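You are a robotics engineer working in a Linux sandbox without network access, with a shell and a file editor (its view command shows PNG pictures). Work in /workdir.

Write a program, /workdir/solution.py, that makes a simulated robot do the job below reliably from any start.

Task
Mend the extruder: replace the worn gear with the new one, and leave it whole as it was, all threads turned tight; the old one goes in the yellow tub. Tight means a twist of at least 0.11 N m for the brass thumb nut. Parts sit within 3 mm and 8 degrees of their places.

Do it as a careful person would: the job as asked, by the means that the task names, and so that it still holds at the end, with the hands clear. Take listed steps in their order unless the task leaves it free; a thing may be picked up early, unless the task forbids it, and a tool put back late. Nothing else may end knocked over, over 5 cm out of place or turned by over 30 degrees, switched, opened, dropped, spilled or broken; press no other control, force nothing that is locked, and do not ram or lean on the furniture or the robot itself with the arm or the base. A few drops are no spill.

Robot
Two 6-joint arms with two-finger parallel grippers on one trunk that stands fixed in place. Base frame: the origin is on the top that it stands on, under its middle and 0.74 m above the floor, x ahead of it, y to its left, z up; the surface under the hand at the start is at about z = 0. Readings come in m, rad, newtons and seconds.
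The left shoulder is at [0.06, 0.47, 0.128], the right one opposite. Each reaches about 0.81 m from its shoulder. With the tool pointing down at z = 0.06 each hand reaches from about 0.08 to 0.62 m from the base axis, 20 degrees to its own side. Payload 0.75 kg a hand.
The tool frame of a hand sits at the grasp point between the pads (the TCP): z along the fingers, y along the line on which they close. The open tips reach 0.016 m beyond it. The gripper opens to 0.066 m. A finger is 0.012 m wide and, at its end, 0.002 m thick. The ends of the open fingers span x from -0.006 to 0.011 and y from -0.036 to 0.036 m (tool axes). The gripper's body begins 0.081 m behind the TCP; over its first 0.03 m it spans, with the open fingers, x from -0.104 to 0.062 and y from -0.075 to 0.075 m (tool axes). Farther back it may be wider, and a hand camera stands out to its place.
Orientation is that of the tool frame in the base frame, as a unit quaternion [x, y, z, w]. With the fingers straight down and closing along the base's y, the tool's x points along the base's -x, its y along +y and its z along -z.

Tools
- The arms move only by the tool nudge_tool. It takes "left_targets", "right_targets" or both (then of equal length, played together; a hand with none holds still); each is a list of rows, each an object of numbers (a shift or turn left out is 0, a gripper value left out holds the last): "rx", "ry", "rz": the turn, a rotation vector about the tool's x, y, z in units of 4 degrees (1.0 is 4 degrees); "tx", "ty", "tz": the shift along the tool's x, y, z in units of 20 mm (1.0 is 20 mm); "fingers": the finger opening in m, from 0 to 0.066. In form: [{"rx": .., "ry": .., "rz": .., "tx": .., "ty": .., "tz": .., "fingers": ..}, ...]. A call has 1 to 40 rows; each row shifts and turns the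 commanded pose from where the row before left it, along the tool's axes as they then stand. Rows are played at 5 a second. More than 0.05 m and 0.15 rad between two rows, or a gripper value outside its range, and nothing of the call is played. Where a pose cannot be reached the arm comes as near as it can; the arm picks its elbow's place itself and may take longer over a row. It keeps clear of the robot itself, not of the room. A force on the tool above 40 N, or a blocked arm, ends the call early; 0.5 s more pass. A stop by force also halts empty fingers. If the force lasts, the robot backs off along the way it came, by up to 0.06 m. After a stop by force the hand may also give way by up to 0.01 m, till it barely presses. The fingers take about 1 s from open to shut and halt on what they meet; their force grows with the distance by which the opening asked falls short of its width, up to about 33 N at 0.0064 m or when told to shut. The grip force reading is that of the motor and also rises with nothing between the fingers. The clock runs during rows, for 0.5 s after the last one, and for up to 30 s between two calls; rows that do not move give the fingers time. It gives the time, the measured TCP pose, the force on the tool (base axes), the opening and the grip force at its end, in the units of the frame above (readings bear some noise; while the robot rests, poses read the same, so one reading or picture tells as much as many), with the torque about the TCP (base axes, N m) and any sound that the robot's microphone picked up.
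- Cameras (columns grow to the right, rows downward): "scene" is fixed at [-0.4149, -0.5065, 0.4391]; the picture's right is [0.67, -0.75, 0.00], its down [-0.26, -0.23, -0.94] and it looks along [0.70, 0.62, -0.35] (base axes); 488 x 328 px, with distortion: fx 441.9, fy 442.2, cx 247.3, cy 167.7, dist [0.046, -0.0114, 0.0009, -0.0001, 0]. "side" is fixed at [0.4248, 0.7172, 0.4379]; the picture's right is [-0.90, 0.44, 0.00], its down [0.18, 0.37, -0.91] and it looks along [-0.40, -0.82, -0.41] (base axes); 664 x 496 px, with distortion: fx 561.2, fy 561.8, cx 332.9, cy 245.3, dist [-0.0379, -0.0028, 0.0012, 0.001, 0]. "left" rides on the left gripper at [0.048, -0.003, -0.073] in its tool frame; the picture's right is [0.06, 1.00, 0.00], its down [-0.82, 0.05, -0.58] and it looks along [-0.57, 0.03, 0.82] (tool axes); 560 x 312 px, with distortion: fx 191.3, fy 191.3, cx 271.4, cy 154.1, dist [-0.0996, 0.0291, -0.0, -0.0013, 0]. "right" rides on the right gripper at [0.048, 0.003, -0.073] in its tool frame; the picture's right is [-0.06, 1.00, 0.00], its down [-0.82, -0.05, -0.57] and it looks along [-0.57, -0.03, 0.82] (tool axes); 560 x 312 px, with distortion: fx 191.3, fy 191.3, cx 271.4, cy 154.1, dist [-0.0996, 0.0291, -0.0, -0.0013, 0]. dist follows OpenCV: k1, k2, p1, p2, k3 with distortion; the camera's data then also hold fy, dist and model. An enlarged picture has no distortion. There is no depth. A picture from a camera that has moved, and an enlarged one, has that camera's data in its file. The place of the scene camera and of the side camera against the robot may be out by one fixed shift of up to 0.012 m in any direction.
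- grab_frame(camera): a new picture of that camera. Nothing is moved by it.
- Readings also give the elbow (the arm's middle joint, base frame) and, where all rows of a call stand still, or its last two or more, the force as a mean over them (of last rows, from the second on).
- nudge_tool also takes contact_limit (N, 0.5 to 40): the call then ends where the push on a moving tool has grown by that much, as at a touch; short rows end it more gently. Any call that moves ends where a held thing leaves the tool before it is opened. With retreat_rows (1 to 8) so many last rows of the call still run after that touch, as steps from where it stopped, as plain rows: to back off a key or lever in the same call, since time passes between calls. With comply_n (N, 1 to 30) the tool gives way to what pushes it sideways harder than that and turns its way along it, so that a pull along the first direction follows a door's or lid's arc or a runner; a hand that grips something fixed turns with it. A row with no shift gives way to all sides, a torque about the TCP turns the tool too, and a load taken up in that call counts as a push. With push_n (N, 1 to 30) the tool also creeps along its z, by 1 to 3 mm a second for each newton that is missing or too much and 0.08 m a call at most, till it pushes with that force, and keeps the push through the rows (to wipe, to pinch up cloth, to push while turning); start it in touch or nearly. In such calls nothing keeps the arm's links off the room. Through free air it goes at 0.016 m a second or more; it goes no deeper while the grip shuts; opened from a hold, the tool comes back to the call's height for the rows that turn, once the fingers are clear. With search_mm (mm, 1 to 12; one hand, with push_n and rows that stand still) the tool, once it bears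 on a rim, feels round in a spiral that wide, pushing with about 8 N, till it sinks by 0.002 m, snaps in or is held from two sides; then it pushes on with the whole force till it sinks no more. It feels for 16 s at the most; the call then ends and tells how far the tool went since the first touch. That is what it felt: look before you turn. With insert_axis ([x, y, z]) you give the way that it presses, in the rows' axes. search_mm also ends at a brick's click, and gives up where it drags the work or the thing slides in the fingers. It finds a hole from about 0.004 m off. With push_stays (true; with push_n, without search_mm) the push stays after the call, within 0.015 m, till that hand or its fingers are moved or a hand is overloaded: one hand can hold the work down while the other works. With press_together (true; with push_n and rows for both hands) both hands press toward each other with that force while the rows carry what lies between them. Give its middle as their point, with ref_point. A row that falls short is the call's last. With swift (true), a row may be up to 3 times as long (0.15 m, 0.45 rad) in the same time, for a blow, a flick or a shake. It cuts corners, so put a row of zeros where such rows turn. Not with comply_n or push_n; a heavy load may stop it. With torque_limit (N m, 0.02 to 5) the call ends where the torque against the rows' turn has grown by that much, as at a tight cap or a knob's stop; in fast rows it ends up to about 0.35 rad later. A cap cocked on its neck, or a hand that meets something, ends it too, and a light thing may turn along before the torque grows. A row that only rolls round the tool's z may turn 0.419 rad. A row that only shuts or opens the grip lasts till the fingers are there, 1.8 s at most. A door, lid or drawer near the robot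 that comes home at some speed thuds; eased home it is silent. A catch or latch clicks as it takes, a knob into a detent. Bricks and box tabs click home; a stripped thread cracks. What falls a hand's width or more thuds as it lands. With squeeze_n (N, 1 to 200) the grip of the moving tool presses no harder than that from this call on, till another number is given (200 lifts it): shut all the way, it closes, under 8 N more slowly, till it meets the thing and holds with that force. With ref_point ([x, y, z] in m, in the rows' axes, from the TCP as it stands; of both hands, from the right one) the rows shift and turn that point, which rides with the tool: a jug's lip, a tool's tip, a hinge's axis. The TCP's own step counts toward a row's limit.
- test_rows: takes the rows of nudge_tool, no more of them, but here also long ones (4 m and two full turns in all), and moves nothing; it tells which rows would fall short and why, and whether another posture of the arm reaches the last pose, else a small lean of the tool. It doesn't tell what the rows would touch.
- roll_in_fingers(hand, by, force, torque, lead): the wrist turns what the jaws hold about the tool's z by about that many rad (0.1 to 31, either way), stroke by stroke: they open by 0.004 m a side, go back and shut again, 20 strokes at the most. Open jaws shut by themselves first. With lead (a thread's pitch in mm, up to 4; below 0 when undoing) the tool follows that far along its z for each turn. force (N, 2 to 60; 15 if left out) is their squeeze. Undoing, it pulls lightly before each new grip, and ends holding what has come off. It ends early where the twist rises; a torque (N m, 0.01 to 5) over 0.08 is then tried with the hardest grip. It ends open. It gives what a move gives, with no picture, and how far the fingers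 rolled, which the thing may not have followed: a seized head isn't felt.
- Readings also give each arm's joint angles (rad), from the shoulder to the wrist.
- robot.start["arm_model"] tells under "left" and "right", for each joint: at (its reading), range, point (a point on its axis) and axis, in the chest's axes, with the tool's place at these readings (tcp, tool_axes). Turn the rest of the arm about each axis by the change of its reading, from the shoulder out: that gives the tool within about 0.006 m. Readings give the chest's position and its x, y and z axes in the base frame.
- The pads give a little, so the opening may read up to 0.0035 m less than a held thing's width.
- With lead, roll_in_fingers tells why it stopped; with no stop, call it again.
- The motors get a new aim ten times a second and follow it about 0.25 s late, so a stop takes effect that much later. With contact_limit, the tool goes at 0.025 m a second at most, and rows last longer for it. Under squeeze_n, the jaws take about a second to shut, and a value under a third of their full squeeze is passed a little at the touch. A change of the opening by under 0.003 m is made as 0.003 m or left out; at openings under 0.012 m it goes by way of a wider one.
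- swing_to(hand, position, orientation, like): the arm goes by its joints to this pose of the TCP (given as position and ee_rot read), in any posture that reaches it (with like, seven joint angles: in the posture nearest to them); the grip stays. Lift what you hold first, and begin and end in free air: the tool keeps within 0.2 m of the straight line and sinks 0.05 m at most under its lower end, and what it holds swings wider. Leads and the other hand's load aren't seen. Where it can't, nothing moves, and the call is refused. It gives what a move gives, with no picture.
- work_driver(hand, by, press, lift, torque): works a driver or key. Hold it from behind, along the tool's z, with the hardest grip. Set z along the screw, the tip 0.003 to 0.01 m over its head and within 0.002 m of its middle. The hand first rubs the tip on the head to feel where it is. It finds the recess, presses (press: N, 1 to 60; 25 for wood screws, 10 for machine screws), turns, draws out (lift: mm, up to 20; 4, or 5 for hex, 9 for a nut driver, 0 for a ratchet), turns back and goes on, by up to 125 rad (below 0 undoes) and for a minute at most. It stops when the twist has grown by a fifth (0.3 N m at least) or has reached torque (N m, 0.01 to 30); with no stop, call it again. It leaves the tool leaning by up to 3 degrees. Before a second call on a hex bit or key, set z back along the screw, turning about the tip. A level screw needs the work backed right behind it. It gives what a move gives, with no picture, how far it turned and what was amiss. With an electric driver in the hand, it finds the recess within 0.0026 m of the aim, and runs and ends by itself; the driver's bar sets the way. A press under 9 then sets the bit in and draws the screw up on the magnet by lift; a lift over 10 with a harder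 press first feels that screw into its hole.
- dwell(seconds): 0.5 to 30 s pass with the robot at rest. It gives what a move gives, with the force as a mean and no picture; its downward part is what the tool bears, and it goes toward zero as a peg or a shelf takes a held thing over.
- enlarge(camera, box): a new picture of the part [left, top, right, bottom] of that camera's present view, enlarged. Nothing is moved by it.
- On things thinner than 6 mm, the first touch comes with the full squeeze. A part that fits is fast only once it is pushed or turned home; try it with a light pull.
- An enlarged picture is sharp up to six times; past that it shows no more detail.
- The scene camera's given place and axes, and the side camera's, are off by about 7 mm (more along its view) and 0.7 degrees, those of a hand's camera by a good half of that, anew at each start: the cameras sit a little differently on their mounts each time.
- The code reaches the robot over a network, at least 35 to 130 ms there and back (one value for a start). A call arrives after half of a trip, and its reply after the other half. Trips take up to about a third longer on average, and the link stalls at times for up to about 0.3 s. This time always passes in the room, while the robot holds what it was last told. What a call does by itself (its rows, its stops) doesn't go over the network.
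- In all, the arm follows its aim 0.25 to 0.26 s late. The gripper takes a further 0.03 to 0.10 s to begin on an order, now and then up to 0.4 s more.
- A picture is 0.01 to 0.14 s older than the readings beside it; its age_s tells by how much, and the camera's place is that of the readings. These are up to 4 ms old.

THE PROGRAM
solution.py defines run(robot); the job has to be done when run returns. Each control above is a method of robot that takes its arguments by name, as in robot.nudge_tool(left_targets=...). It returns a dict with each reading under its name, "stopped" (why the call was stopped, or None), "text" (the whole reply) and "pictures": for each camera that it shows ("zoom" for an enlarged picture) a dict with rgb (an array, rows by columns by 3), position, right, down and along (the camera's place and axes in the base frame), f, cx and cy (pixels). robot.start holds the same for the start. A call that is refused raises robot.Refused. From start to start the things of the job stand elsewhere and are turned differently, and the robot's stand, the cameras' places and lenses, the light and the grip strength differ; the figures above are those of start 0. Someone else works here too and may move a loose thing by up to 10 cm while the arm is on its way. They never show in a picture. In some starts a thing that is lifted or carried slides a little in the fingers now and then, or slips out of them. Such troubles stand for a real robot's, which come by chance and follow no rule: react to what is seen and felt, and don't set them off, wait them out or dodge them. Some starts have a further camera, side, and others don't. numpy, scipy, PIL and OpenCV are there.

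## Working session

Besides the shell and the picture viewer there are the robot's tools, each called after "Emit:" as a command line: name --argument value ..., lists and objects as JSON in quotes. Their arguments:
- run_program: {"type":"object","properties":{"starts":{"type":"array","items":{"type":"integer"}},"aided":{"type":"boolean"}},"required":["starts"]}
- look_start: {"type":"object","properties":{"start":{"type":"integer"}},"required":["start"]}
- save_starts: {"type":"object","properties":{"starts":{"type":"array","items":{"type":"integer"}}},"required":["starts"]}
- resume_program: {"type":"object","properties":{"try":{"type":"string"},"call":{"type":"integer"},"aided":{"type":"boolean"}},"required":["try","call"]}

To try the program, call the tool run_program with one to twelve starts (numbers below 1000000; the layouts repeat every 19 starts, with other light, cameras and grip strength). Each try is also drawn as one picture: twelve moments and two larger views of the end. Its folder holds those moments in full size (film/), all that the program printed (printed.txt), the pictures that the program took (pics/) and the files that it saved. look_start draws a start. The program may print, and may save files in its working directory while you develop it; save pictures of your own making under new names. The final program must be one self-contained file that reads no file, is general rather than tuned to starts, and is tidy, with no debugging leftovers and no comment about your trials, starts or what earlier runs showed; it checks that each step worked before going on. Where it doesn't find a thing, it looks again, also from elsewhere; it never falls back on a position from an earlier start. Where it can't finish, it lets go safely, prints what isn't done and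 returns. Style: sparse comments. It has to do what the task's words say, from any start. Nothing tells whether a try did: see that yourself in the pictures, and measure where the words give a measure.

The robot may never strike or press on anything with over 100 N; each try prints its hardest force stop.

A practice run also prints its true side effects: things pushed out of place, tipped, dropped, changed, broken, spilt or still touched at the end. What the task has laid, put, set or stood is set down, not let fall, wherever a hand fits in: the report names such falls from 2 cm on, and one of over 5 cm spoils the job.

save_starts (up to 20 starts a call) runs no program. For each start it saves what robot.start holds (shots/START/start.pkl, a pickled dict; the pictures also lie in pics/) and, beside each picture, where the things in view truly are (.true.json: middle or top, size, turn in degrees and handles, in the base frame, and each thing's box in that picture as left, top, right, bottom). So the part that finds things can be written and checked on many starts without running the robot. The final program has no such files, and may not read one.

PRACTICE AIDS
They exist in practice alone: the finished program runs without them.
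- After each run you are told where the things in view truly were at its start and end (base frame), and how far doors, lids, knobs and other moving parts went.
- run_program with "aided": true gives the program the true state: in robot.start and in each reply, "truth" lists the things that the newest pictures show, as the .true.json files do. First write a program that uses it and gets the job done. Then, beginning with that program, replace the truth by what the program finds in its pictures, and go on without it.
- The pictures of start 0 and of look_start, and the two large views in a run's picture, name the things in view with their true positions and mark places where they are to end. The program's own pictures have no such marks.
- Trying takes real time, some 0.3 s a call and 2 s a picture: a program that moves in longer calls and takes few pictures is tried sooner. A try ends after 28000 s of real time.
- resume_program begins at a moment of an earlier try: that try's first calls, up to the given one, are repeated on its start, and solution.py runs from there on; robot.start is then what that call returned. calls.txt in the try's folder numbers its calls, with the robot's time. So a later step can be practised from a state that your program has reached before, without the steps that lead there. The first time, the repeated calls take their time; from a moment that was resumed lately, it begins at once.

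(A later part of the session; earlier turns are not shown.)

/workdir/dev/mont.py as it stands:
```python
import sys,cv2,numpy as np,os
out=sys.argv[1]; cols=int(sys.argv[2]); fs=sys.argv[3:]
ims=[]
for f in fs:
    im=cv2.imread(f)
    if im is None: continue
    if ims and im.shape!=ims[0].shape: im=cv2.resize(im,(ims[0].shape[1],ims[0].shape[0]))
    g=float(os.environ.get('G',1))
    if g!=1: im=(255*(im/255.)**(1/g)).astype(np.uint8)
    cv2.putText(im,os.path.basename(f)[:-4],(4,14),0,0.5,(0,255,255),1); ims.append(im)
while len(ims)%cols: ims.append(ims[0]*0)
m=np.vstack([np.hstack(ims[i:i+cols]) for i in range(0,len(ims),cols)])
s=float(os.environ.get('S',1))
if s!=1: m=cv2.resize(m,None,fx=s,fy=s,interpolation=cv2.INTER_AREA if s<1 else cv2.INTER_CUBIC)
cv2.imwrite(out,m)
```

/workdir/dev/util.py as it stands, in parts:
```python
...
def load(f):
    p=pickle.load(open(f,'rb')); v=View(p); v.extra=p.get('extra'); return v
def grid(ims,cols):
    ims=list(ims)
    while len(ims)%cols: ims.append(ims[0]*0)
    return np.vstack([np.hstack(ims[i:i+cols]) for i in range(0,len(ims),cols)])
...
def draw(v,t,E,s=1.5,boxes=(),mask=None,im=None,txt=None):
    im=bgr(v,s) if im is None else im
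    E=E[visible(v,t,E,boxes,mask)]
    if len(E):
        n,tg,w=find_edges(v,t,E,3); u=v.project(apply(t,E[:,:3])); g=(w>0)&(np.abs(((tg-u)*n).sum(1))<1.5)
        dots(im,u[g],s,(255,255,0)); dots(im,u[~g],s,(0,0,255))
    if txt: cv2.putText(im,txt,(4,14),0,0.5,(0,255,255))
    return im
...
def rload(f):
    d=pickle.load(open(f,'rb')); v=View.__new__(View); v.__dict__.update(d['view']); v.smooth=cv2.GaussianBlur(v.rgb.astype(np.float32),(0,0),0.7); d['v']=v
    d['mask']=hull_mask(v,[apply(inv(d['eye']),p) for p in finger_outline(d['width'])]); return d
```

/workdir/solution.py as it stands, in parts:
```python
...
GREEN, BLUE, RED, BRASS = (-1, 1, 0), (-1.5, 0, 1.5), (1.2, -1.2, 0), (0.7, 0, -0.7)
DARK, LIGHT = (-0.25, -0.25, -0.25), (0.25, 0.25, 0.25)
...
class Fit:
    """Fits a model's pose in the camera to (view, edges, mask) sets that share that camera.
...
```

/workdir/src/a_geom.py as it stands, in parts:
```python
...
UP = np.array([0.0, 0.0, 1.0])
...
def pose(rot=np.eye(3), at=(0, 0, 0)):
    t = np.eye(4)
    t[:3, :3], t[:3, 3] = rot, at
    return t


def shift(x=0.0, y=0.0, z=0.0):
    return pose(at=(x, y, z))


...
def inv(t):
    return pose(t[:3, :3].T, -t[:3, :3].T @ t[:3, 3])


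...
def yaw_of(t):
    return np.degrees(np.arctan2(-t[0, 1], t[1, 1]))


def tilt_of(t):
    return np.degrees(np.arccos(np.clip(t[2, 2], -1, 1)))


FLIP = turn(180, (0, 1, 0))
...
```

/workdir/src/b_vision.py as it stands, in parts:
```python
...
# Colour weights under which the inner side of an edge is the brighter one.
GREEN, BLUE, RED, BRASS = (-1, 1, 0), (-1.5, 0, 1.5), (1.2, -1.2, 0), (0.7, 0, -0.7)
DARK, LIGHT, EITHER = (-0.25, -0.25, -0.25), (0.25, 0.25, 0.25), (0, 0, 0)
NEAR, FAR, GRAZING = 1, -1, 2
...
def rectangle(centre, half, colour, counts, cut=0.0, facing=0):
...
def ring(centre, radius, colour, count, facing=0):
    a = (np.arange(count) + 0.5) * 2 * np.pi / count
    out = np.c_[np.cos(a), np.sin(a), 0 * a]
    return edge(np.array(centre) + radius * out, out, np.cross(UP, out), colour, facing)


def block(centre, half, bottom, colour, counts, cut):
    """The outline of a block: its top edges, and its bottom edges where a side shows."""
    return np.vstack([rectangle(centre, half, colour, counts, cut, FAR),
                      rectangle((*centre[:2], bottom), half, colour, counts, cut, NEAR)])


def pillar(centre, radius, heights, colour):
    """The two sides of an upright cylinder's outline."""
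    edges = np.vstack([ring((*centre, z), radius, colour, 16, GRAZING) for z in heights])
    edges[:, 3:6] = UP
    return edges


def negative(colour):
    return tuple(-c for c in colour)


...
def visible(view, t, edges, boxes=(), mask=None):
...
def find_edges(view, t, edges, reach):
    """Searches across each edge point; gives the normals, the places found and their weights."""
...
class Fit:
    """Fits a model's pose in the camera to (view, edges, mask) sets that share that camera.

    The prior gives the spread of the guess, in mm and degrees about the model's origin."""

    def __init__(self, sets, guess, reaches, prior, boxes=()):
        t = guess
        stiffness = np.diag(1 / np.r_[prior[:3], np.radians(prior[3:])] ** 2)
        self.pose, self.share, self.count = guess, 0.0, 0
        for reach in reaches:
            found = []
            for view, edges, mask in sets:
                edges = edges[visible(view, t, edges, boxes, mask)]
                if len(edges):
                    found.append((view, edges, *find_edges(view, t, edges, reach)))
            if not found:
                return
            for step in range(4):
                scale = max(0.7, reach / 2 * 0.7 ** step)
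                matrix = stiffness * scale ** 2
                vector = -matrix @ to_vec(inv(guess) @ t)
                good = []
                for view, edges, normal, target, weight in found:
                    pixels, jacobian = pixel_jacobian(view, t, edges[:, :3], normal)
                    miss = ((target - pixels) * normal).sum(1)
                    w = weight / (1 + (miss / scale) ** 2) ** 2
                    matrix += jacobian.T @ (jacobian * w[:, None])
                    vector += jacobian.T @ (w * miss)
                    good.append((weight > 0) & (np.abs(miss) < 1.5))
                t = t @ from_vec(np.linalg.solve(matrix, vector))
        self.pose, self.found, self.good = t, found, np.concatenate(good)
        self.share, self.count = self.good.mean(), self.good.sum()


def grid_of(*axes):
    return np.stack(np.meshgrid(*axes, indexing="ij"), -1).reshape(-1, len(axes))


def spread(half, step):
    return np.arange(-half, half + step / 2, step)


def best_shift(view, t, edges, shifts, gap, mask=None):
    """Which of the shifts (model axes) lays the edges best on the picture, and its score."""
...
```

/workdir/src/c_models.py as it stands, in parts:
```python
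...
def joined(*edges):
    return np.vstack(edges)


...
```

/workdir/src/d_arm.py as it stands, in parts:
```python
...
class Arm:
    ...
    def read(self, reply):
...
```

```bash
cd /workdir; python3 - <<'E'
s=open('src/c_models.py').read()
i=s.index('STUDS = ')
s=s[:i]+'''def wall_line(half, z, colour, count):
    """A level line round an upright square block; the colour is that below it."""
    edges = rectangle((0, 0, z), (half, half), colour, (count, count), 6, NEAR)
    edges[:, 6:9] = 0.05 * edges[:, 6:9] + UP
    return edges


STUDS = [(15.5, 15.5), (-15.5, -15.5)]
HOLES = STUDS + [(15.5, -15.5), (-15.5, 15.5)]
STUD_TOP, SHAFT_TOP = 106.0, 66.0

# The stand's origin is on the table under the shaft, a part's in the middle of its underside.
STAND_EDGES = joined(rectangle((0, 0, 9.1), (65.38, 50.32), BLUE, (30, 24), 4, FAR),
                     *[block((x, 0, 28.6), (4.57, 13.87), 10, RED, (4, 12), 1.5) for x in (26.42, -26.42)],
                     *[ring((x, 0, 31.1), 0.95, DARK, 6) for x in (26.42, -26.42)],
                     rectangle((0, 0, 48.8), (21.03, 21.03), negative(BLUE), (12, 12), 5, FAR),
                     wall_line(21.03, 41.3, DARK, 12),
                     *[ring((*s, 69.3), 5.4, EITHER, 16, FAR) for s in STUDS],
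                     *[pillar(s, 5.4, (60, 63, 66, 69), EITHER) for s in STUDS],
                     *[pillar(s, 1.74, np.arange(74, 93, 2), EITHER) for s in STUDS])
SINK_EDGES = joined(*[ring((*h, 10.9), 4.52, LIGHT, 12) for h in HOLES],
                    *[ring((*h, 10.8), 2.43, DARK, 12) for h in HOLES],
                    *[rectangle((0, 4.87 * i, 11.35), (21.05 if abs(i) < 2 else 10.06, 0.93), LIGHT, (5, 1), 0.75)
                      for i in range(-4, 5)])
FAN_EDGES = joined(block((0, 0, 9.05), (20.91, 20.91), -0.3, DARK, (16, 16), 4),
                   ring((0, 0, 8.9), 8.07, LIGHT, 24), ring((0, 0, 8.9), 2.29, BLUE, 12))
GUARD_EDGES = joined(block((0, 0, 5.47), (20.85, 20.85), 0.15, GREEN, (16, 16), 4),
                     *[rectangle((0, 4.98 * i, 6), ((16.8, 15.8, 10.8, 8.8)[abs(i)], 1.41), negative(GREEN), (6, 1), 1)
                       for i in range(-3, 4)])
NUT_EDGES = joined(ring((0, 0, 12.3), 9.55, BRASS, 48, FAR), ring((0, 0, 4.2), 9.39, BRASS, 48, NEAR),
                   ring((0, 0, 12.05), 2.19, DARK, 12))
WORN_EDGES = joined(ring((0, 0, 15), 6.1, BLUE, 32, FAR), ring((0, 0, 5.7), 6.1, BLUE, 32, NEAR),
                    pillar((0, 0), 6.1, (7, 9, 11, 13), BLUE), ring((0, 0, 15.3), 2.7, DARK, 12))
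NEW_EDGES = joined(ring((0, 0, 15.7), 5.7, BRASS, 48, FAR), ring((0, 0, 0.3), 6.0, BRASS, 32, NEAR),
                   pillar((0, 0), 6.0, (2, 5, 8, 11, 14), BRASS), ring((0, 0, 15.3), 2.7, DARK, 12))
'''
open('src/c_models.py','w').write(s)
E
cat > /tmp/t.py <<'E'
exec(open('/workdir/dev/util.py').read())
ims=[]
for pat,E in (('015_start7/*nut_[ht]*',NUT_EDGES),('015_start4/*nut_[ht]*',NUT_EDGES),('016_start7/*worn_*',WORN_EDGES),('016_start7/*new',NEW_EDGES),('015_start7/*guard_[ht]*',GUARD_EDGES),('015_start7/*fan_[ht]*',FAN_EDGES),('015_start7/*sink_[ht]*',SINK_EDGES)):
    for k,f in enumerate(sorted(glob.glob('runs/'+pat+'.pkl'))):
        d=rload(f); v=d['v']; t=d['fit']
        if E is NUT_EDGES or E is WORN_EDGES or E is NEW_EDGES: pr=(6,6,6,.5,.5,.01)
        else: pr=(6,6,6,3,3,3)
        sh,sc=best_shift(v,t,E[visible(v,t,E)],grid_of(spread(12,.75),spread(12,.75),[0]),.75,d['mask'])
        F=Fit([(v,E,d['mask'])],t@shift(*sh),(8,6,4,3,3),pr)
        W=v.pose@F.pose; H=inv(d['tool'])@W
        print(f[5:],'sc %.2f share %.2f n %d'%(sc,F.share,F.count),'world',W[:3,3],np.degrees(W[:2,2]),'%.1f'%yaw_of(W),'hand',H[:3,3])
        if k in (0,2): ims.append(draw(v,F.pose,E,1,(),d['mask']))
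cv2.imwrite('pics/m.png',grid(ims[:2]+ims[4:],3))
E
python3 /tmp/t.py
```

```text
015_start7/010nut_hand.pkl sc 0.15 share 0.26 n 12 world [111.39 150.7  135.46] [-0.22  0.72] -89.9 hand [ 1.33 -0.14 17.84]
015_start7/011nut_t.pkl sc 0.71 share 0.43 n 26 world [109.97 151.71   1.76] [-0.34 -0.04] -90.0 hand [ 0.05 -0.1  18.31]
015_start7/012nut_t.pkl sc 0.66 share 0.45 n 27 world [110.22 151.92   2.18] [-0.07  0.11] -90.0 hand [ 0.23 -0.08 38.5 ]
015_start7/013nut_t.pkl sc 0.84 share 0.52 n 31 world [110.42 151.57   1.86] [-0.12  0.02] -90.0 hand [-21.2    0.36  62.73]
015_start7/014nut_t.pkl sc 0.91 share 0.70 n 42 world [110.82 151.58   0.86] [-0.18 -0.07] -90.0 hand [-59.87   0.73  98.99]
015_start7/023nut_hand.pkl sc 0.15 share 0.20 n 9 world [101.73 189.8  132.56] [-0.09  0.56] -90.0 hand [ 0.29  0.39 20.43]
015_start7/024nut_t.pkl sc 0.78 share 0.52 n 31 world [100.6  189.97   2.18] [-0.18  0.05] -90.2 hand [ 1.88 -0.36 16.95]
015_start7/025nut_t.pkl sc 0.67 share 0.50 n 30 world [100.65 190.54   3.15] [ 0.05 -0.01] -90.2 hand [ 5.34 -1.02 37.2 ]
015_start7/026nut_t.pkl sc 0.89 share 0.51 n 31 world [100.8  189.74   2.  ] [-0.19 -0.02] -90.2 hand [-16.4    0.27  62.07]
015_start7/027nut_t.pkl sc 0.92 share 0.70 n 42 world [101.19 189.95   1.95] [-0.03  0.02] -90.2 hand [-57.59  -1.18  97.65]
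015_start4/010nut_hand.pkl sc 0.37 share 0.35 n 16 world [  90.51 -151.1   131.14] [-0.03 -0.55] 89.9 hand [ 1.35 -0.11 18.95]
015_start4/011nut_t.pkl sc 0.92 share 0.47 n 28 world [  88.84 -149.95   -1.36] [-0.04  0.06] 90.3 hand [-0.19 -0.29 20.36]
015_start4/012nut_t.pkl sc 0.78 share 0.47 n 28 world [  88.41 -150.33    0.66] [ 0.07 -0.04] 90.3 hand [ 5.03  0.8  41.39]
015_start4/013nut_t.pkl sc 0.97 share 0.42 n 25 world [  89.34 -150.51    0.41] [0.06 0.1 ] 90.3 hand [-20.87   1.64  63.73]
015_start4/014nut_t.pkl sc 0.97 share 0.65 n 39 world [  89.8  -150.36    0.83] [0.08 0.05] 90.3 hand [-58.48   0.39  98.59]
015_start4/023nut_hand.pkl sc 0.39 share 0.45 n 21 world [ 135.19 -152.71  133.15] [-0.17 -0.28] 90.1 hand [-1.11 -0.29 19.39]
015_start4/024nut_t.pkl sc 0.96 share 0.47 n 28 world [ 135.95 -153.94   -0.8 ] [-0.12 -0.07] 89.9 hand [-1.19 -0.24 19.27]
015_start4/025nut_t.pkl sc 0.88 share 0.55 n 33 world [ 135.43 -155.14    2.28] [-0.09 -0.01] 89.9 hand [ 0.23  0.41 36.25]
015_start4/026nut_t.pkl sc 0.90 share 0.50 n 30 world [ 135.45 -153.32    0.69] [-0.01 -0.18] 89.9 hand [-20.68   0.56  62.68]
015_start4/027nut_t.pkl sc 0.96 share 0.70 n 42 world [ 135.8  -151.87    0.15] [-0.15 -0.08] 89.9 hand [-61.62   0.24  99.91]
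016_start7/105worn_hand.pkl sc 0.56 share 0.77 n 23 world [330.25 254.49 130.15] [-0.18  0.44] -89.9 hand [ 3.    0.04 22.21]
016_start7/106worn_t.pkl sc 1.00 share 0.88 n 46 world [331.85 252.53   0.85] [-0.28  0.45] -89.9 hand [ 3.95 -0.35 21.46]
016_start7/107worn_t.pkl sc 1.00 share 0.90 n 47 world [331.9  252.61   0.93] [-0.24  0.46] -89.9 hand [ 4.82 -2.13 40.81]
016_start7/108worn_t.pkl sc 1.00 share 0.92 n 48 world [332.37 252.73   1.03] [-0.3  0.4] -89.9 hand [-16.54   0.5   65.47]
016_start7/109worn_t.pkl sc 1.00 share 0.90 n 47 world [332.54 253.58   1.18] [-0.32  0.34] -89.9 hand [-58.25   0.7  102.57]
016_start7/125new.pkl sc 0.98 share 0.98 n 62 world [230.39 235.86   3.85] [-0.04  0.26] -0.0 hand [-75.83  -3.08 156.29]
016_start7/127new.pkl sc 0.91 share 0.76 n 47 world [229.88 235.98   7.1 ] [-0.29  0.43] -0.0 hand [-26.27  -0.39  86.83]
016_start7/129new.pkl sc 0.72 share 0.67 n 42 world [229.12 236.78   6.31] [-0.2   0.39] -0.0 hand [-1.07 -1.52 48.73]
015_start7/041guard_hand.pkl sc 0.90 share 0.94 n 136 world [ 98.94 261.68 135.77] [-0.61  0.98] -89.6 hand [ 2.37 -0.04 17.32]
015_start7/042guard_t.pkl sc 1.00 share 0.99 n 161 world [ 99.37 262.06  -0.39] [-0.09 -0.01] -90.3 hand [ 1.73 -0.03 17.25]
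015_start7/043guard_t.pkl sc 1.00 share 0.95 n 154 world [ 99.67 262.09  -0.8 ] [-0.14 -0.46] -90.3 hand [ 3.82 -0.43 39.23]
015_start7/044guard_t.pkl sc 1.00 share 1.00 n 162 world [ 99.84 262.1   -0.21] [0.05 0.15] -90.2 hand [-18.55   2.04  61.68]
015_start7/045guard_t.pkl sc 1.00 share 1.00 n 162 world [100.06 262.65  -0.47] [-0.25  0.2 ] -90.1 hand [-56.74   0.44  97.64]
015_start7/059fan_hand.pkl sc 0.82 share 1.00 n 82 world [197.79 345.63 135.88] [-0.22  0.8 ] -89.9 hand [ 1.84  0.02 17.94]
015_start7/060fan_t.pkl sc 1.00 share 1.00 n 100 world [199.64 346.95  -0.85] [0.01 0.16] -89.8 hand [ 1.67  0.25 17.98]
015_start7/061fan_t.pkl sc 1.00 share 1.00 n 100 world [199.82 346.94  -1.17] [0.07 0.26] -89.8 hand [ 2.82 -0.86 38.94]
015_start7/062fan_t.pkl sc 1.00 share 1.00 n 100 world [199.77 347.17  -1.39] [-0.13  0.19] -89.8 hand [-18.45  -1.87  64.19]
015_start7/063fan_t.pkl sc 1.00 share 1.00 n 100 world [200.14 346.7   -1.21] [0.03 0.39] -89.8 hand [-56.91   0.77  98.52]
015_start7/077sink_hand.pkl sc 0.38 share 0.76 n 140 world [330.07 333.8  132.74] [0.06 0.87] -89.5 hand [ 2.91  0.01 18.67]
015_start7/078sink_t.pkl sc 0.76 share 0.93 n 189 world [330.68 332.65  -0.73] [-0.07  0.21] -89.8 hand [ 2.44  0.58 18.94]
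015_start7/079sink_t.pkl sc 0.73 share 0.91 n 186 world [330.7  332.91  -1.18] [-0.17 -0.06] -89.7 hand [ 5.11 -2.81 40.27]
015_start7/080sink_t.pkl sc 0.74 share 0.93 n 190 world [331.23 333.02  -1.06] [-0.18 -0.05] -89.7 hand [-18.12   0.17  63.45]
015_start7/081sink_t.pkl sc 0.72 share 0.93 n 189 world [331.12 333.15  -1.05] [ 0.15 -0.08] -89.8 hand [-57.2   -0.18  99.47]
```

View /workdir/pics/m.png

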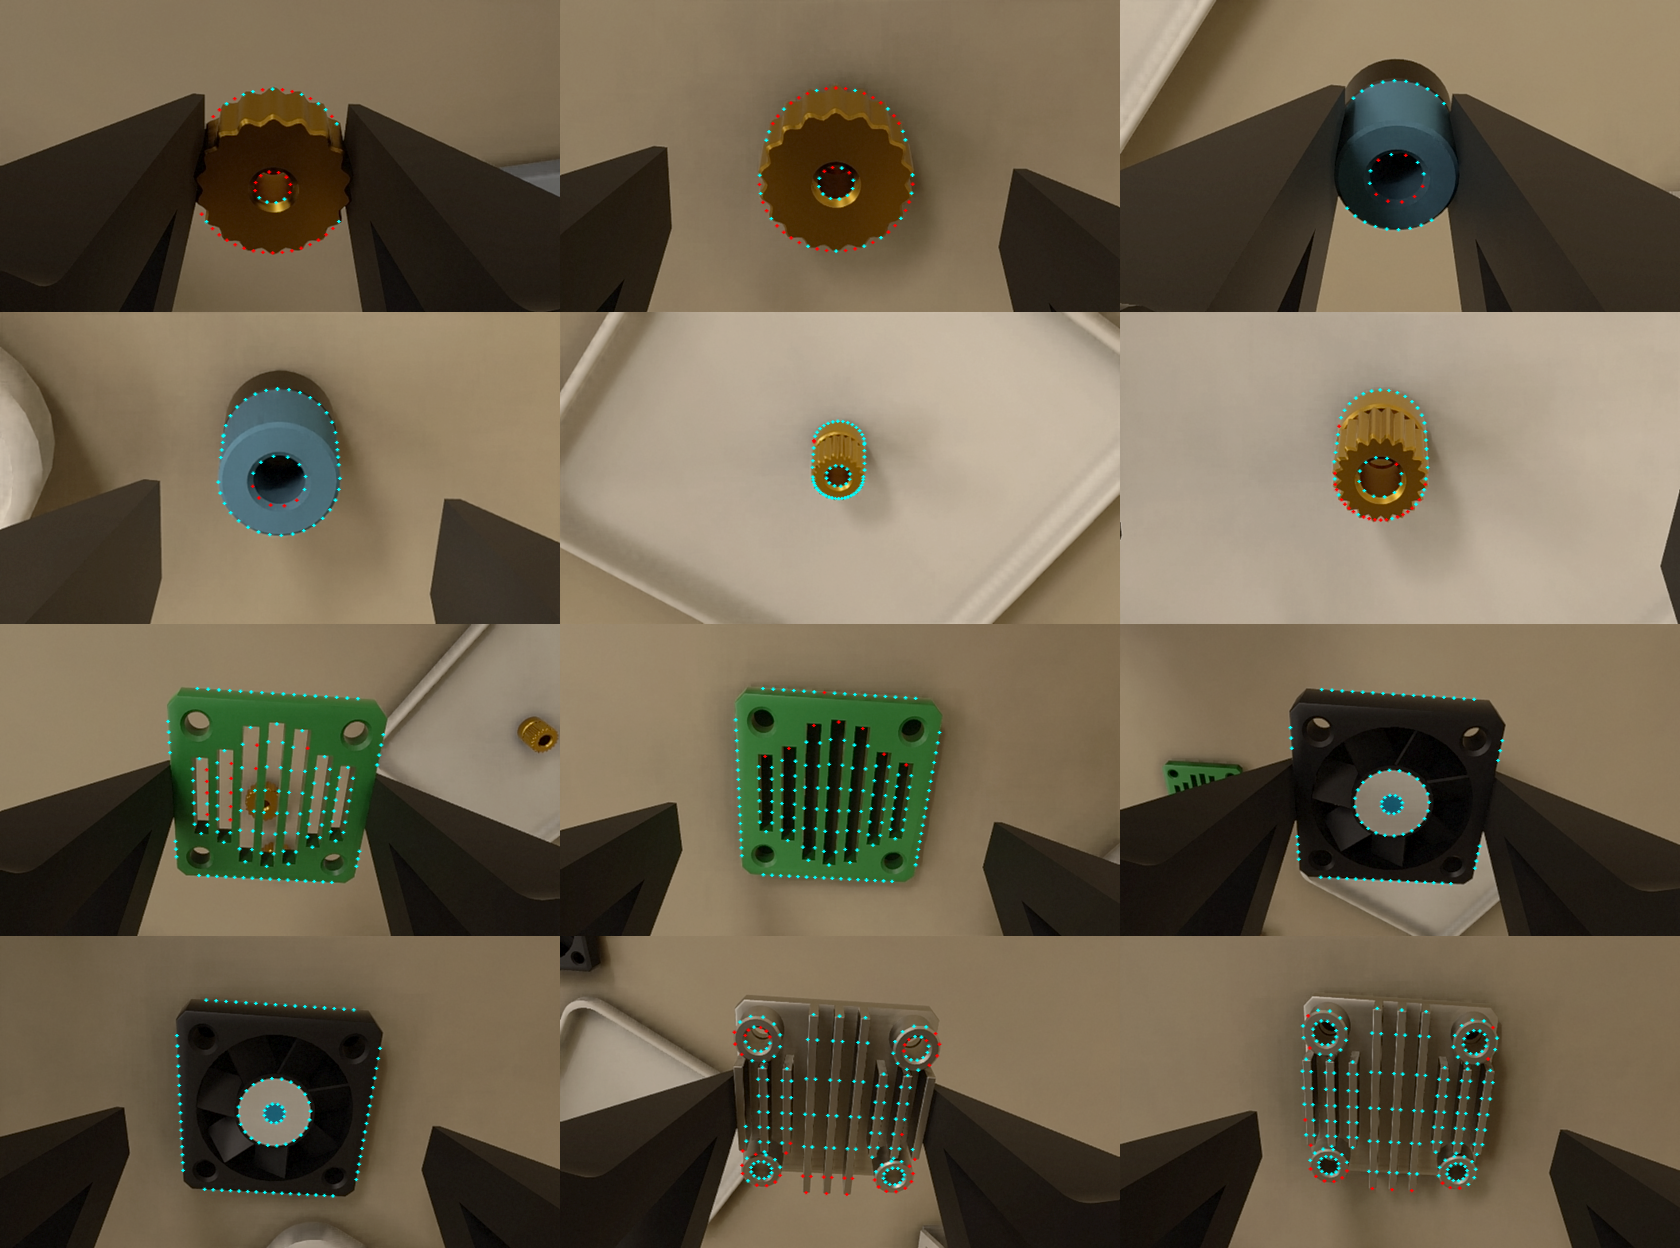

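```bash
cd /workdir; python3 - <<'E'
s=open('src/b_vision.py').read()
s=s.replace("(0.7, 0, -0.7)","(0.55, 0, -1)")
s=s.replace('''    The prior gives the spread of the guess, in mm and degrees about the model's origin."""

    def __init__(self, sets, guess, reaches, prior, boxes=()):
        t = guess
''','''    The prior gives the spread of the guess, in mm and degrees about the model's origin;
    rough is how far a knurled outline departs from the model's."""

    def __init__(self, sets, guess, reaches, prior, boxes=(), rough=0.0):
        t, slack = guess, rough * sets[0][0].f / guess[2, 3]
''')
s=s.replace("*find_edges(view, t, edges, reach)))","*find_edges(view, t, edges, reach + round(slack))))")
s=s.replace("scale = max(0.7, reach / 2 * 0.7 ** step)","scale = max(0.7, reach / 2 * 0.7 ** step) + 2 * slack")
s=s.replace("(np.abs(miss) < 1.5))","(np.abs(miss) < 1.5 + slack))")
open('src/b_vision.py','w').write(s)
E
cat > /tmp/t.py <<'E'
exec(open('/workdir/dev/util.py').read())
ims=[]
NUT=joined(ring((0, 0, 12.3), 9.6, BRASS, 96, FAR), ring((0, 0, 4.2), 9.6, BRASS, 96, NEAR))
NEW=joined(ring((0, 0, 15.9), 5.65, BRASS, 96, FAR), ring((0, 0, 0.3), 6.0, BRASS, 48, NEAR),pillar((0, 0), 6.0, (1,3, 5, 7,9, 11, 13,15), BRASS))
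for pat,E in (('015_start7/*nut_[ht]*',NUT),('015_start4/*nut_[ht]*',NUT),('016_start7/*new',NEW)):
    for k,f in enumerate(sorted(glob.glob('runs/'+pat+'.pkl'))):
        d=rload(f); v=d['v']; t=d['fit']
        pr=(6,6,6,.5,.5,.01)
        sh,sc=best_shift(v,t,E[visible(v,t,E)],grid_of(spread(12,.75),spread(12,.75),[0]),.75,d['mask'])
        F=Fit([(v,E,d['mask'])],t@shift(*sh),(8,6,4,3,3),pr,rough=0.4)
        W=v.pose@F.pose; H=inv(d['tool'])@W
        print(f[5:],'sc %.2f share %.2f n %d'%(sc,F.share,F.count),'world',W[:3,3],np.degrees(W[:2,2]),'hand',H[:3,3])
        if k in (0,2,5): ims.append(draw(v,F.pose,E,1,(),d['mask']))
cv2.imwrite('pics/m.png',grid(ims,3))
E
python3 /tmp/t.py
```

```text
015_start7/010nut_hand.pkl sc 0.68 share 1.00 n 66 world [111.64 149.2  132.99] [-0.26  0.74] hand [-0.14  0.09 20.33]
015_start7/011nut_t.pkl sc 0.99 share 1.00 n 96 world [110.03 150.63  -0.21] [-0.08 -0.04] hand [-1.04 -0.04 20.26]
015_start7/012nut_t.pkl sc 0.98 share 1.00 n 96 world [110.28 150.62  -0.83] [-0.05 -0.04] hand [-1.07 -0.02 41.51]
015_start7/013nut_t.pkl sc 0.97 share 1.00 n 96 world [110.46 150.38  -0.47] [-0.07 -0.04] hand [-22.38   0.4   65.06]
015_start7/014nut_t.pkl sc 1.00 share 1.00 n 96 world [110.89 150.5   -0.79] [-0.07 -0.05] hand [-60.95   0.8  100.64]
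015_start7/023nut_hand.pkl sc 0.60 share 0.94 n 62 world [101.42 189.6  133.36] [-0.1   0.56] hand [ 0.09  0.09 19.63]
015_start7/024nut_t.pkl sc 1.00 share 0.99 n 95 world [100.66 188.39  -0.63] [-0.07  0.02] hand [ 0.29 -0.3  19.75]
015_start7/025nut_t.pkl sc 0.98 share 1.00 n 96 world [100.77 188.79  -0.89] [-0.05  0.02] hand [ 3.6  -0.91 41.24]
015_start7/026nut_t.pkl sc 1.00 share 1.00 n 96 world [100.88 188.18  -1.11] [-0.05  0.02] hand [-17.96   0.34  65.18]
015_start7/027nut_t.pkl sc 0.99 share 1.00 n 96 world [101.23 187.87  -1.18] [-0.05  0.02] hand [-59.65  -1.17 100.79]
015_start4/010nut_hand.pkl sc 0.70 share 1.00 n 67 world [  90.41 -150.39  130.65] [-0.02 -0.42] hand [ 0.64 -0.01 19.45]
015_start4/011nut_t.pkl sc 0.94 share 0.99 n 95 world [  88.97 -150.33   -0.39] [0.04 0.04] hand [ 0.19 -0.41 19.4 ]
015_start4/012nut_t.pkl sc 0.97 share 1.00 n 96 world [  88.38 -149.78   -1.13] [0.03 0.03] hand [ 4.49  0.83 43.18]
015_start4/013nut_t.pkl sc 0.99 share 1.00 n 96 world [  89.14 -149.73   -0.69] [0.03 0.04] hand [-21.65   1.83  64.83]
015_start4/014nut_t.pkl sc 0.99 share 1.00 n 96 world [  89.66 -149.05   -0.82] [0.03 0.04] hand [-59.8    0.52 100.24]
015_start4/023nut_hand.pkl sc 0.72 share 1.00 n 68 world [ 135.02 -152.76  133.28] [-0.07 -0.28] hand [-1.06 -0.12 19.26]
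015_start4/024nut_t.pkl sc 1.00 share 1.00 n 96 world [ 135.77 -154.18   -0.32] [-0.11 -0.15] hand [-0.95 -0.07 18.78]
015_start4/025nut_t.pkl sc 0.98 share 1.00 n 96 world [ 135.42 -153.82   -0.55] [-0.11 -0.16] hand [-1.08  0.42 39.08]
015_start4/026nut_t.pkl sc 0.99 share 1.00 n 96 world [ 135.5  -152.85   -0.42] [-0.11 -0.16] hand [-21.14   0.5   63.8 ]
015_start4/027nut_t.pkl sc 1.00 share 1.00 n 96 world [ 135.94 -151.68   -0.02] [-0.11 -0.16] hand [-61.8    0.1  100.09]
016_start7/125new.pkl sc 1.00 share 1.00 n 88 world [230.38 235.9    3.8 ] [-0.02  0.03] hand [-75.78  -3.1  156.34]
016_start7/127new.pkl sc 1.00 share 1.00 n 89 world [229.87 235.28   5.33] [-0.04  0.02] hand [-26.98  -0.4   88.6 ]
016_start7/129new.pkl sc 0.99 share 0.98 n 87 world [229.11 236.45   5.31] [-0.01  0.02] hand [-1.4  -1.52 49.72]
```

View /workdir/pics/m.png

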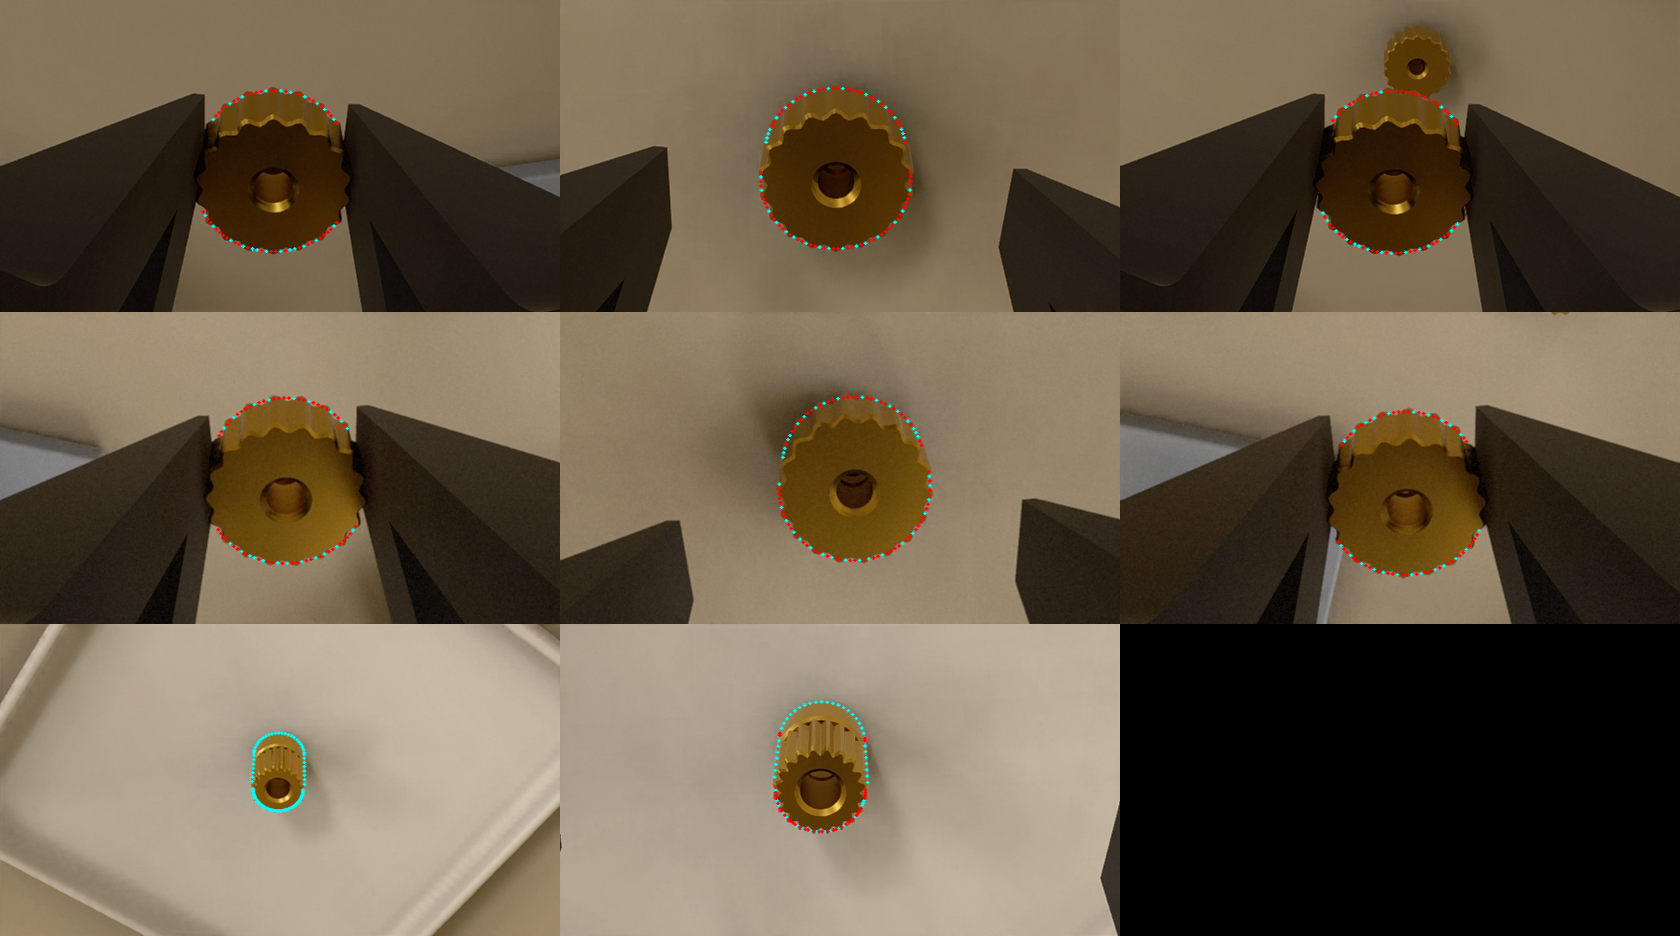

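```bash
cd /workdir; python3 - <<'E'
s=open('src/c_models.py').read()
i=s.index('NUT_EDGES = ')
s=s[:i]+'''NUT_EDGES = joined(ring((0, 0, 12.3), 9.6, BRASS, 96, FAR), ring((0, 0, 4.2), 9.6, BRASS, 96, NEAR))
WORN_EDGES = joined(ring((0, 0, 15), 6.17, BLUE, 48, FAR), ring((0, 0, 5.7), 6.17, BLUE, 48, NEAR),
                    pillar((0, 0), 6.17, (7, 9, 11, 13), BLUE))
NEW_EDGES = joined(ring((0, 0, 16), 5.7, BRASS, 96, FAR), ring((0, 0, 0.2), 6.05, BRASS, 48, NEAR),
                   pillar((0, 0), 6.05, np.arange(1, 16, 2), BRASS))
'''
open('src/c_models.py','w').write(s)
E
G=1.2 python3 dev/mont.py pics/m.png 3 shots/0/pics/000_left.png shots/0/pics/000_right.png shots/0/pics/000_scene.png shots/3/pics/000_left.png shots/3/pics/000_right.png shots/3/pics/000_scene.png shots/12/pics/000_left.png shots/12/pics/000_right.png shots/12/pics/000_scene.png
python3 - <<'E'
import json,glob
for s in range(19):
    d={}
    for f in glob.glob(f'/workdir/shots/{s}/pics/*.true.json'):
        j=json.load(open(f)); j=j if isinstance(j,list) else j.get('things',j)
        for t in j:
            if 'centre' in t: d[t['name']]=t
    if s==0: print(list(d))
    print(s,' | '.join('%s %d,%d,%d'%(k.split()[-1][:5],1000*t['centre'][0],1000*t['centre'][1],t['yaw']) for k,t in sorted(d.items()) if not any(w in k for w in ('nut','fan','sink','gear','lever','spacer','stud'))))
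E
```

```text
['extruder motor', 'idler lever', 'aluminium spacer', 'heat sink', 'cooling fan', 'fan guard', 'new gear', 'brass thumb nut', 'worn gear', 'extruder leaflet', 'spare part dish', 'yellow tub', 'teal t-shirt']Traceback (most recent call last):
  File "<stdin>", line 9, in <module>
  File "<stdin>", line 9, in <genexpr>
KeyError: 'yaw'
```

View /workdir/pics/m.png

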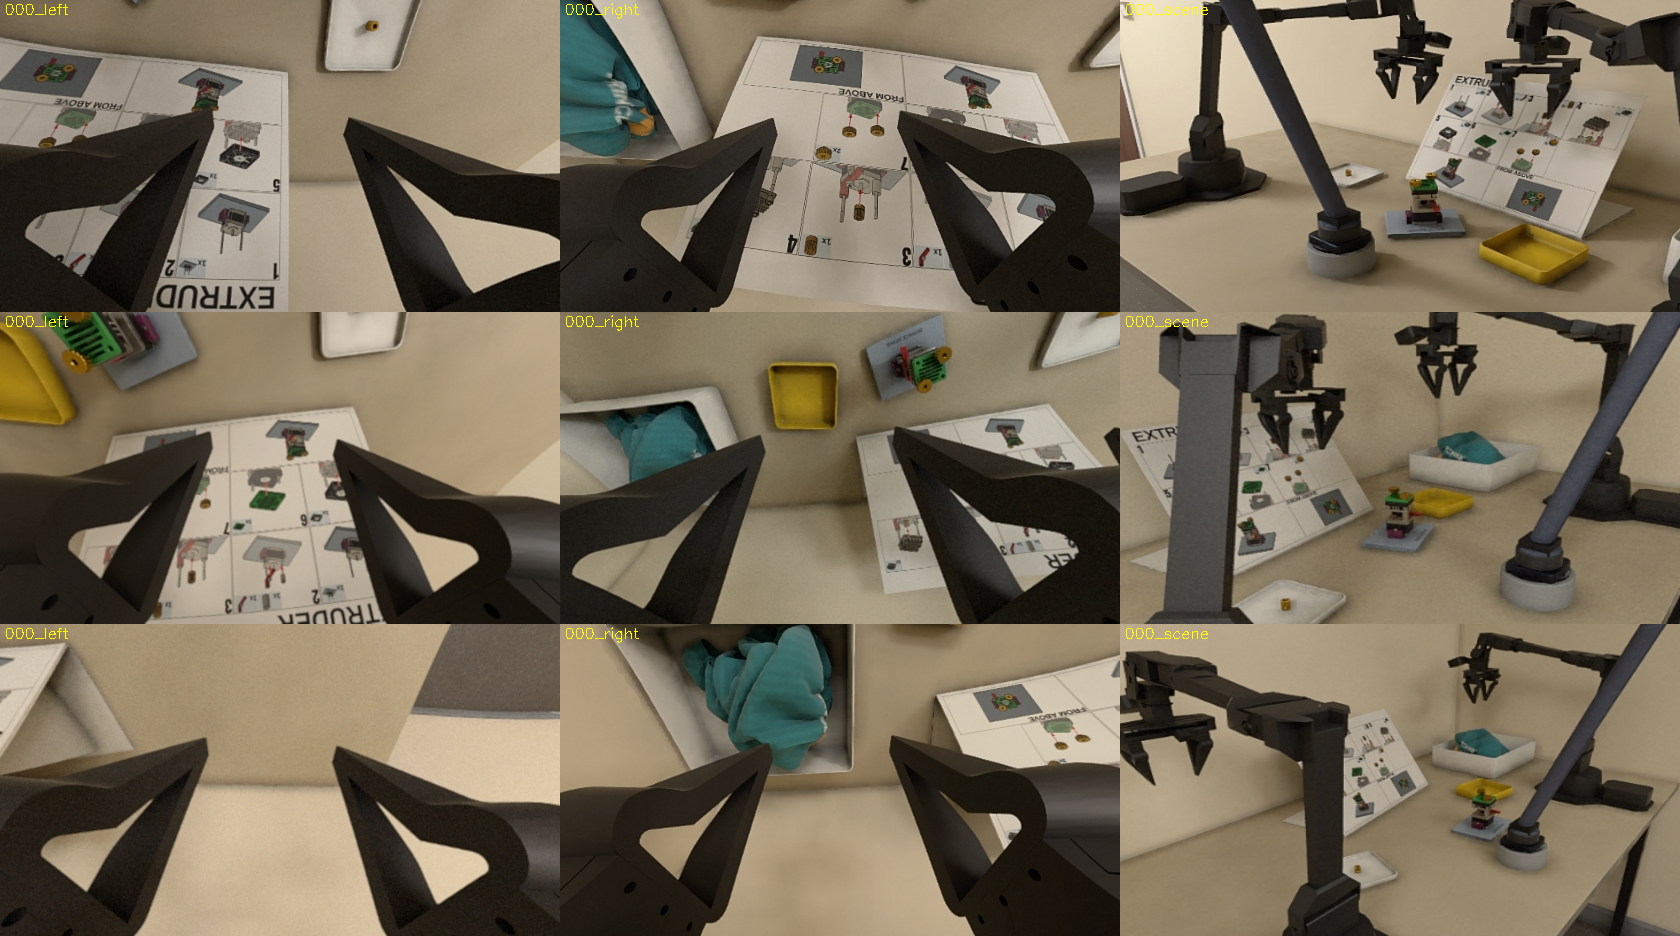

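```bash
cd /workdir; cat > /tmp/t.py <<'E'
exec(open('/workdir/dev/util.py').read())
import json
L={}
for s in range(19):
    d={}
    for f in glob.glob(f'/workdir/shots/{s}/pics/*.true.json'):
        j=json.load(open(f)); j=j if isinstance(j,list) else j.get('things',j)
        for t in j:
            if 'centre' in t: d[t['name']]=t
    st=pickle.load(open(f'shots/{s}/start.pkl','rb')); L[s]=d
    h=''
    for k in ('left','right'):
        T=pose(Rotation.from_quat(st[k+'_ee_rot']).as_matrix(),1000*np.array(st[k+'_position']))
        h+=' %s y%.0f t%.0f'%(T[:3,3].round().astype(int),yaw_of(T@FLIP),tilt_of(T@FLIP))
    print(s,' | '.join('%s %d,%d,%d'%(k.split()[-1][:4],1000*t['centre'][0],1000*t['centre'][1],t.get('yaw',0)) for k,t in sorted(d.items()) if not any(w in k for w in ('nut','fan','sink','gear','lever','spacer','stud','shirt'))),h)
pickle.dump(L,open('/workdir/dev/layouts.pkl','wb'))
print(L[0]['extruder leaflet'], np.array(st['arm_model']['left']['range']))
E
python3 /tmp/t.py
```

```text
0 leaf 424,-40,-96 | moto 184,-8,-44 | dish 281,289,-87 | tub 196,-211,-97  [318 153 239] y-0 t1 [ 334 -109  239] y1 t1
1 leaf 585,-52,-93 | moto 153,-81,-45 | dish 348,274,-91 | bask 515,-575,-90 | tub 313,-285,-99  [288  18 238] y-0 t1 [ 371 -338  240] y0 t1
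2 leaf 453,-76,-90 | moto 245,-84,-124 | dish 241,195,-128 | bask 365,-625,-90 | tub 238,-277,-107  [288  24 238] y-0 t1 [ 332 -254  270] y0 t1
3 leaf 506,57,-84 | moto 287,-65,-71 | dish 247,238,-81 | tub 334,-258,-96  [338 100 238] y-0 t1 [ 282 -214  314] y0 t1
4 leaf 490,-31,-88 | moto 214,-40,-102 | dish 289,274,-80 | tub 245,-247,-95  [332 120 238] y-0 t1 [ 315 -159  239] y0 t1
5 leaf 430,5,-90 | moto 250,-54,-102 | dish 128,190,-123 | bask 315,-575,-90 | tub 225,-266,-111  [286  32 237] y-0 t1 [ 354 -220  240] y0 t1
6 leaf 446,-59,-96 | moto 211,17,-101 | dish 162,193,-73 | tub 203,-288,-64  [334 116 239] y-0 t1 [ 328 -127  239] y0 t1
7 leaf 500,-42,-87 | moto 206,9,-80 | dish 219,229,-123 | bask 415,-525,-90 | tub 240,-193,-87  [330 126 238] y-0 t1 [ 318 -152  239] y0 t1
8 leaf 391,-142,-100 | moto 142,-92,-136 | dish 123,233,-98 | bask 315,-625,-90 | tub 140,-290,-68  [300 471 324] y0 t1 [ 297 -422  333] y0 t1
9 leaf 392,40,-89 | moto 195,66,-123 | dish 188,273,-79 | tub 178,-260,-103  [337 248 263] y-0 t1 [287 -12 237] y0 t1
10 leaf 509,-59,-96 | moto 206,101,-94 | dish 332,263,-105 | tub 256,-229,-51  [333 359 323] y0 t1 [287  -6 238] y1 t1
11 leaf 498,-73,-90 | moto 165,-22,-130 | dish 298,299,-64 | tub 287,-234,-106  [323 143 239] y-0 t1 [ 329 -125  238] y0 t1
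12 moto 139,-86,-84 | dish 223,251,-110 | bask 415,-575,-90 | tub 253,-291,-97  [396 471 284] y0 t1 [ 385 -462  291] y0 t1
13 leaf 454,56,-89 | moto 123,114,-92 | dish 212,288,-86 | bask 365,-525,-90 | tub 256,-253,-87  [327 373 295] y-0 t1 [ 395 -470  202] y0 t1
14 leaf 457,-56,-95 | moto 178,64,-135 | dish 243,247,-64 | tub 228,-255,-116  [299 190 268] y-0 t1 [346 -64 238] y0 t1
15 leaf 494,-62,-101 | moto 208,29,-141 | dish 228,200,-85 | tub 234,-229,-78  [320 150 239] y-0 t1 [278 -71 278] y0 t1
16 leaf 449,23,-92 | moto 262,4,-96 | dish 224,326,-127 | tub 168,-173,-71  [314 163 281] y-0 t1 [ 328 -129  239] y0 t1
17 leaf 420,-20,-91 | moto 236,-40,-111 | dish 140,269,-122 | tub 175,-246,-65  [275  86 270] y-0 t1 [ 303 -181  260] y0 t1
18 leaf 410,0,-92 | moto 198,48,-60 | dish 206,286,-58 | tub 185,-241,-82  [369 265 239] y-0 t1 [340 -93 238] y1 t1
{'name': 'extruder leaflet', 'centre': [0.424, -0.04, 0.133], 'size': [0.42, 0.193, 0.265], 'yaw': -96.0, 'tilt': 0, 'foot_top_z': [0.0, 0.265], 'box': [-46, 30, 288, 331]} [[-3.05  3.05]
 [-1.82  1.22]
 [ 0.    0.  ]
 [ 0.03  3.11]
 [-3.05  3.05]
 [-1.83  2.2 ]
 [-3.05  3.05]]
```

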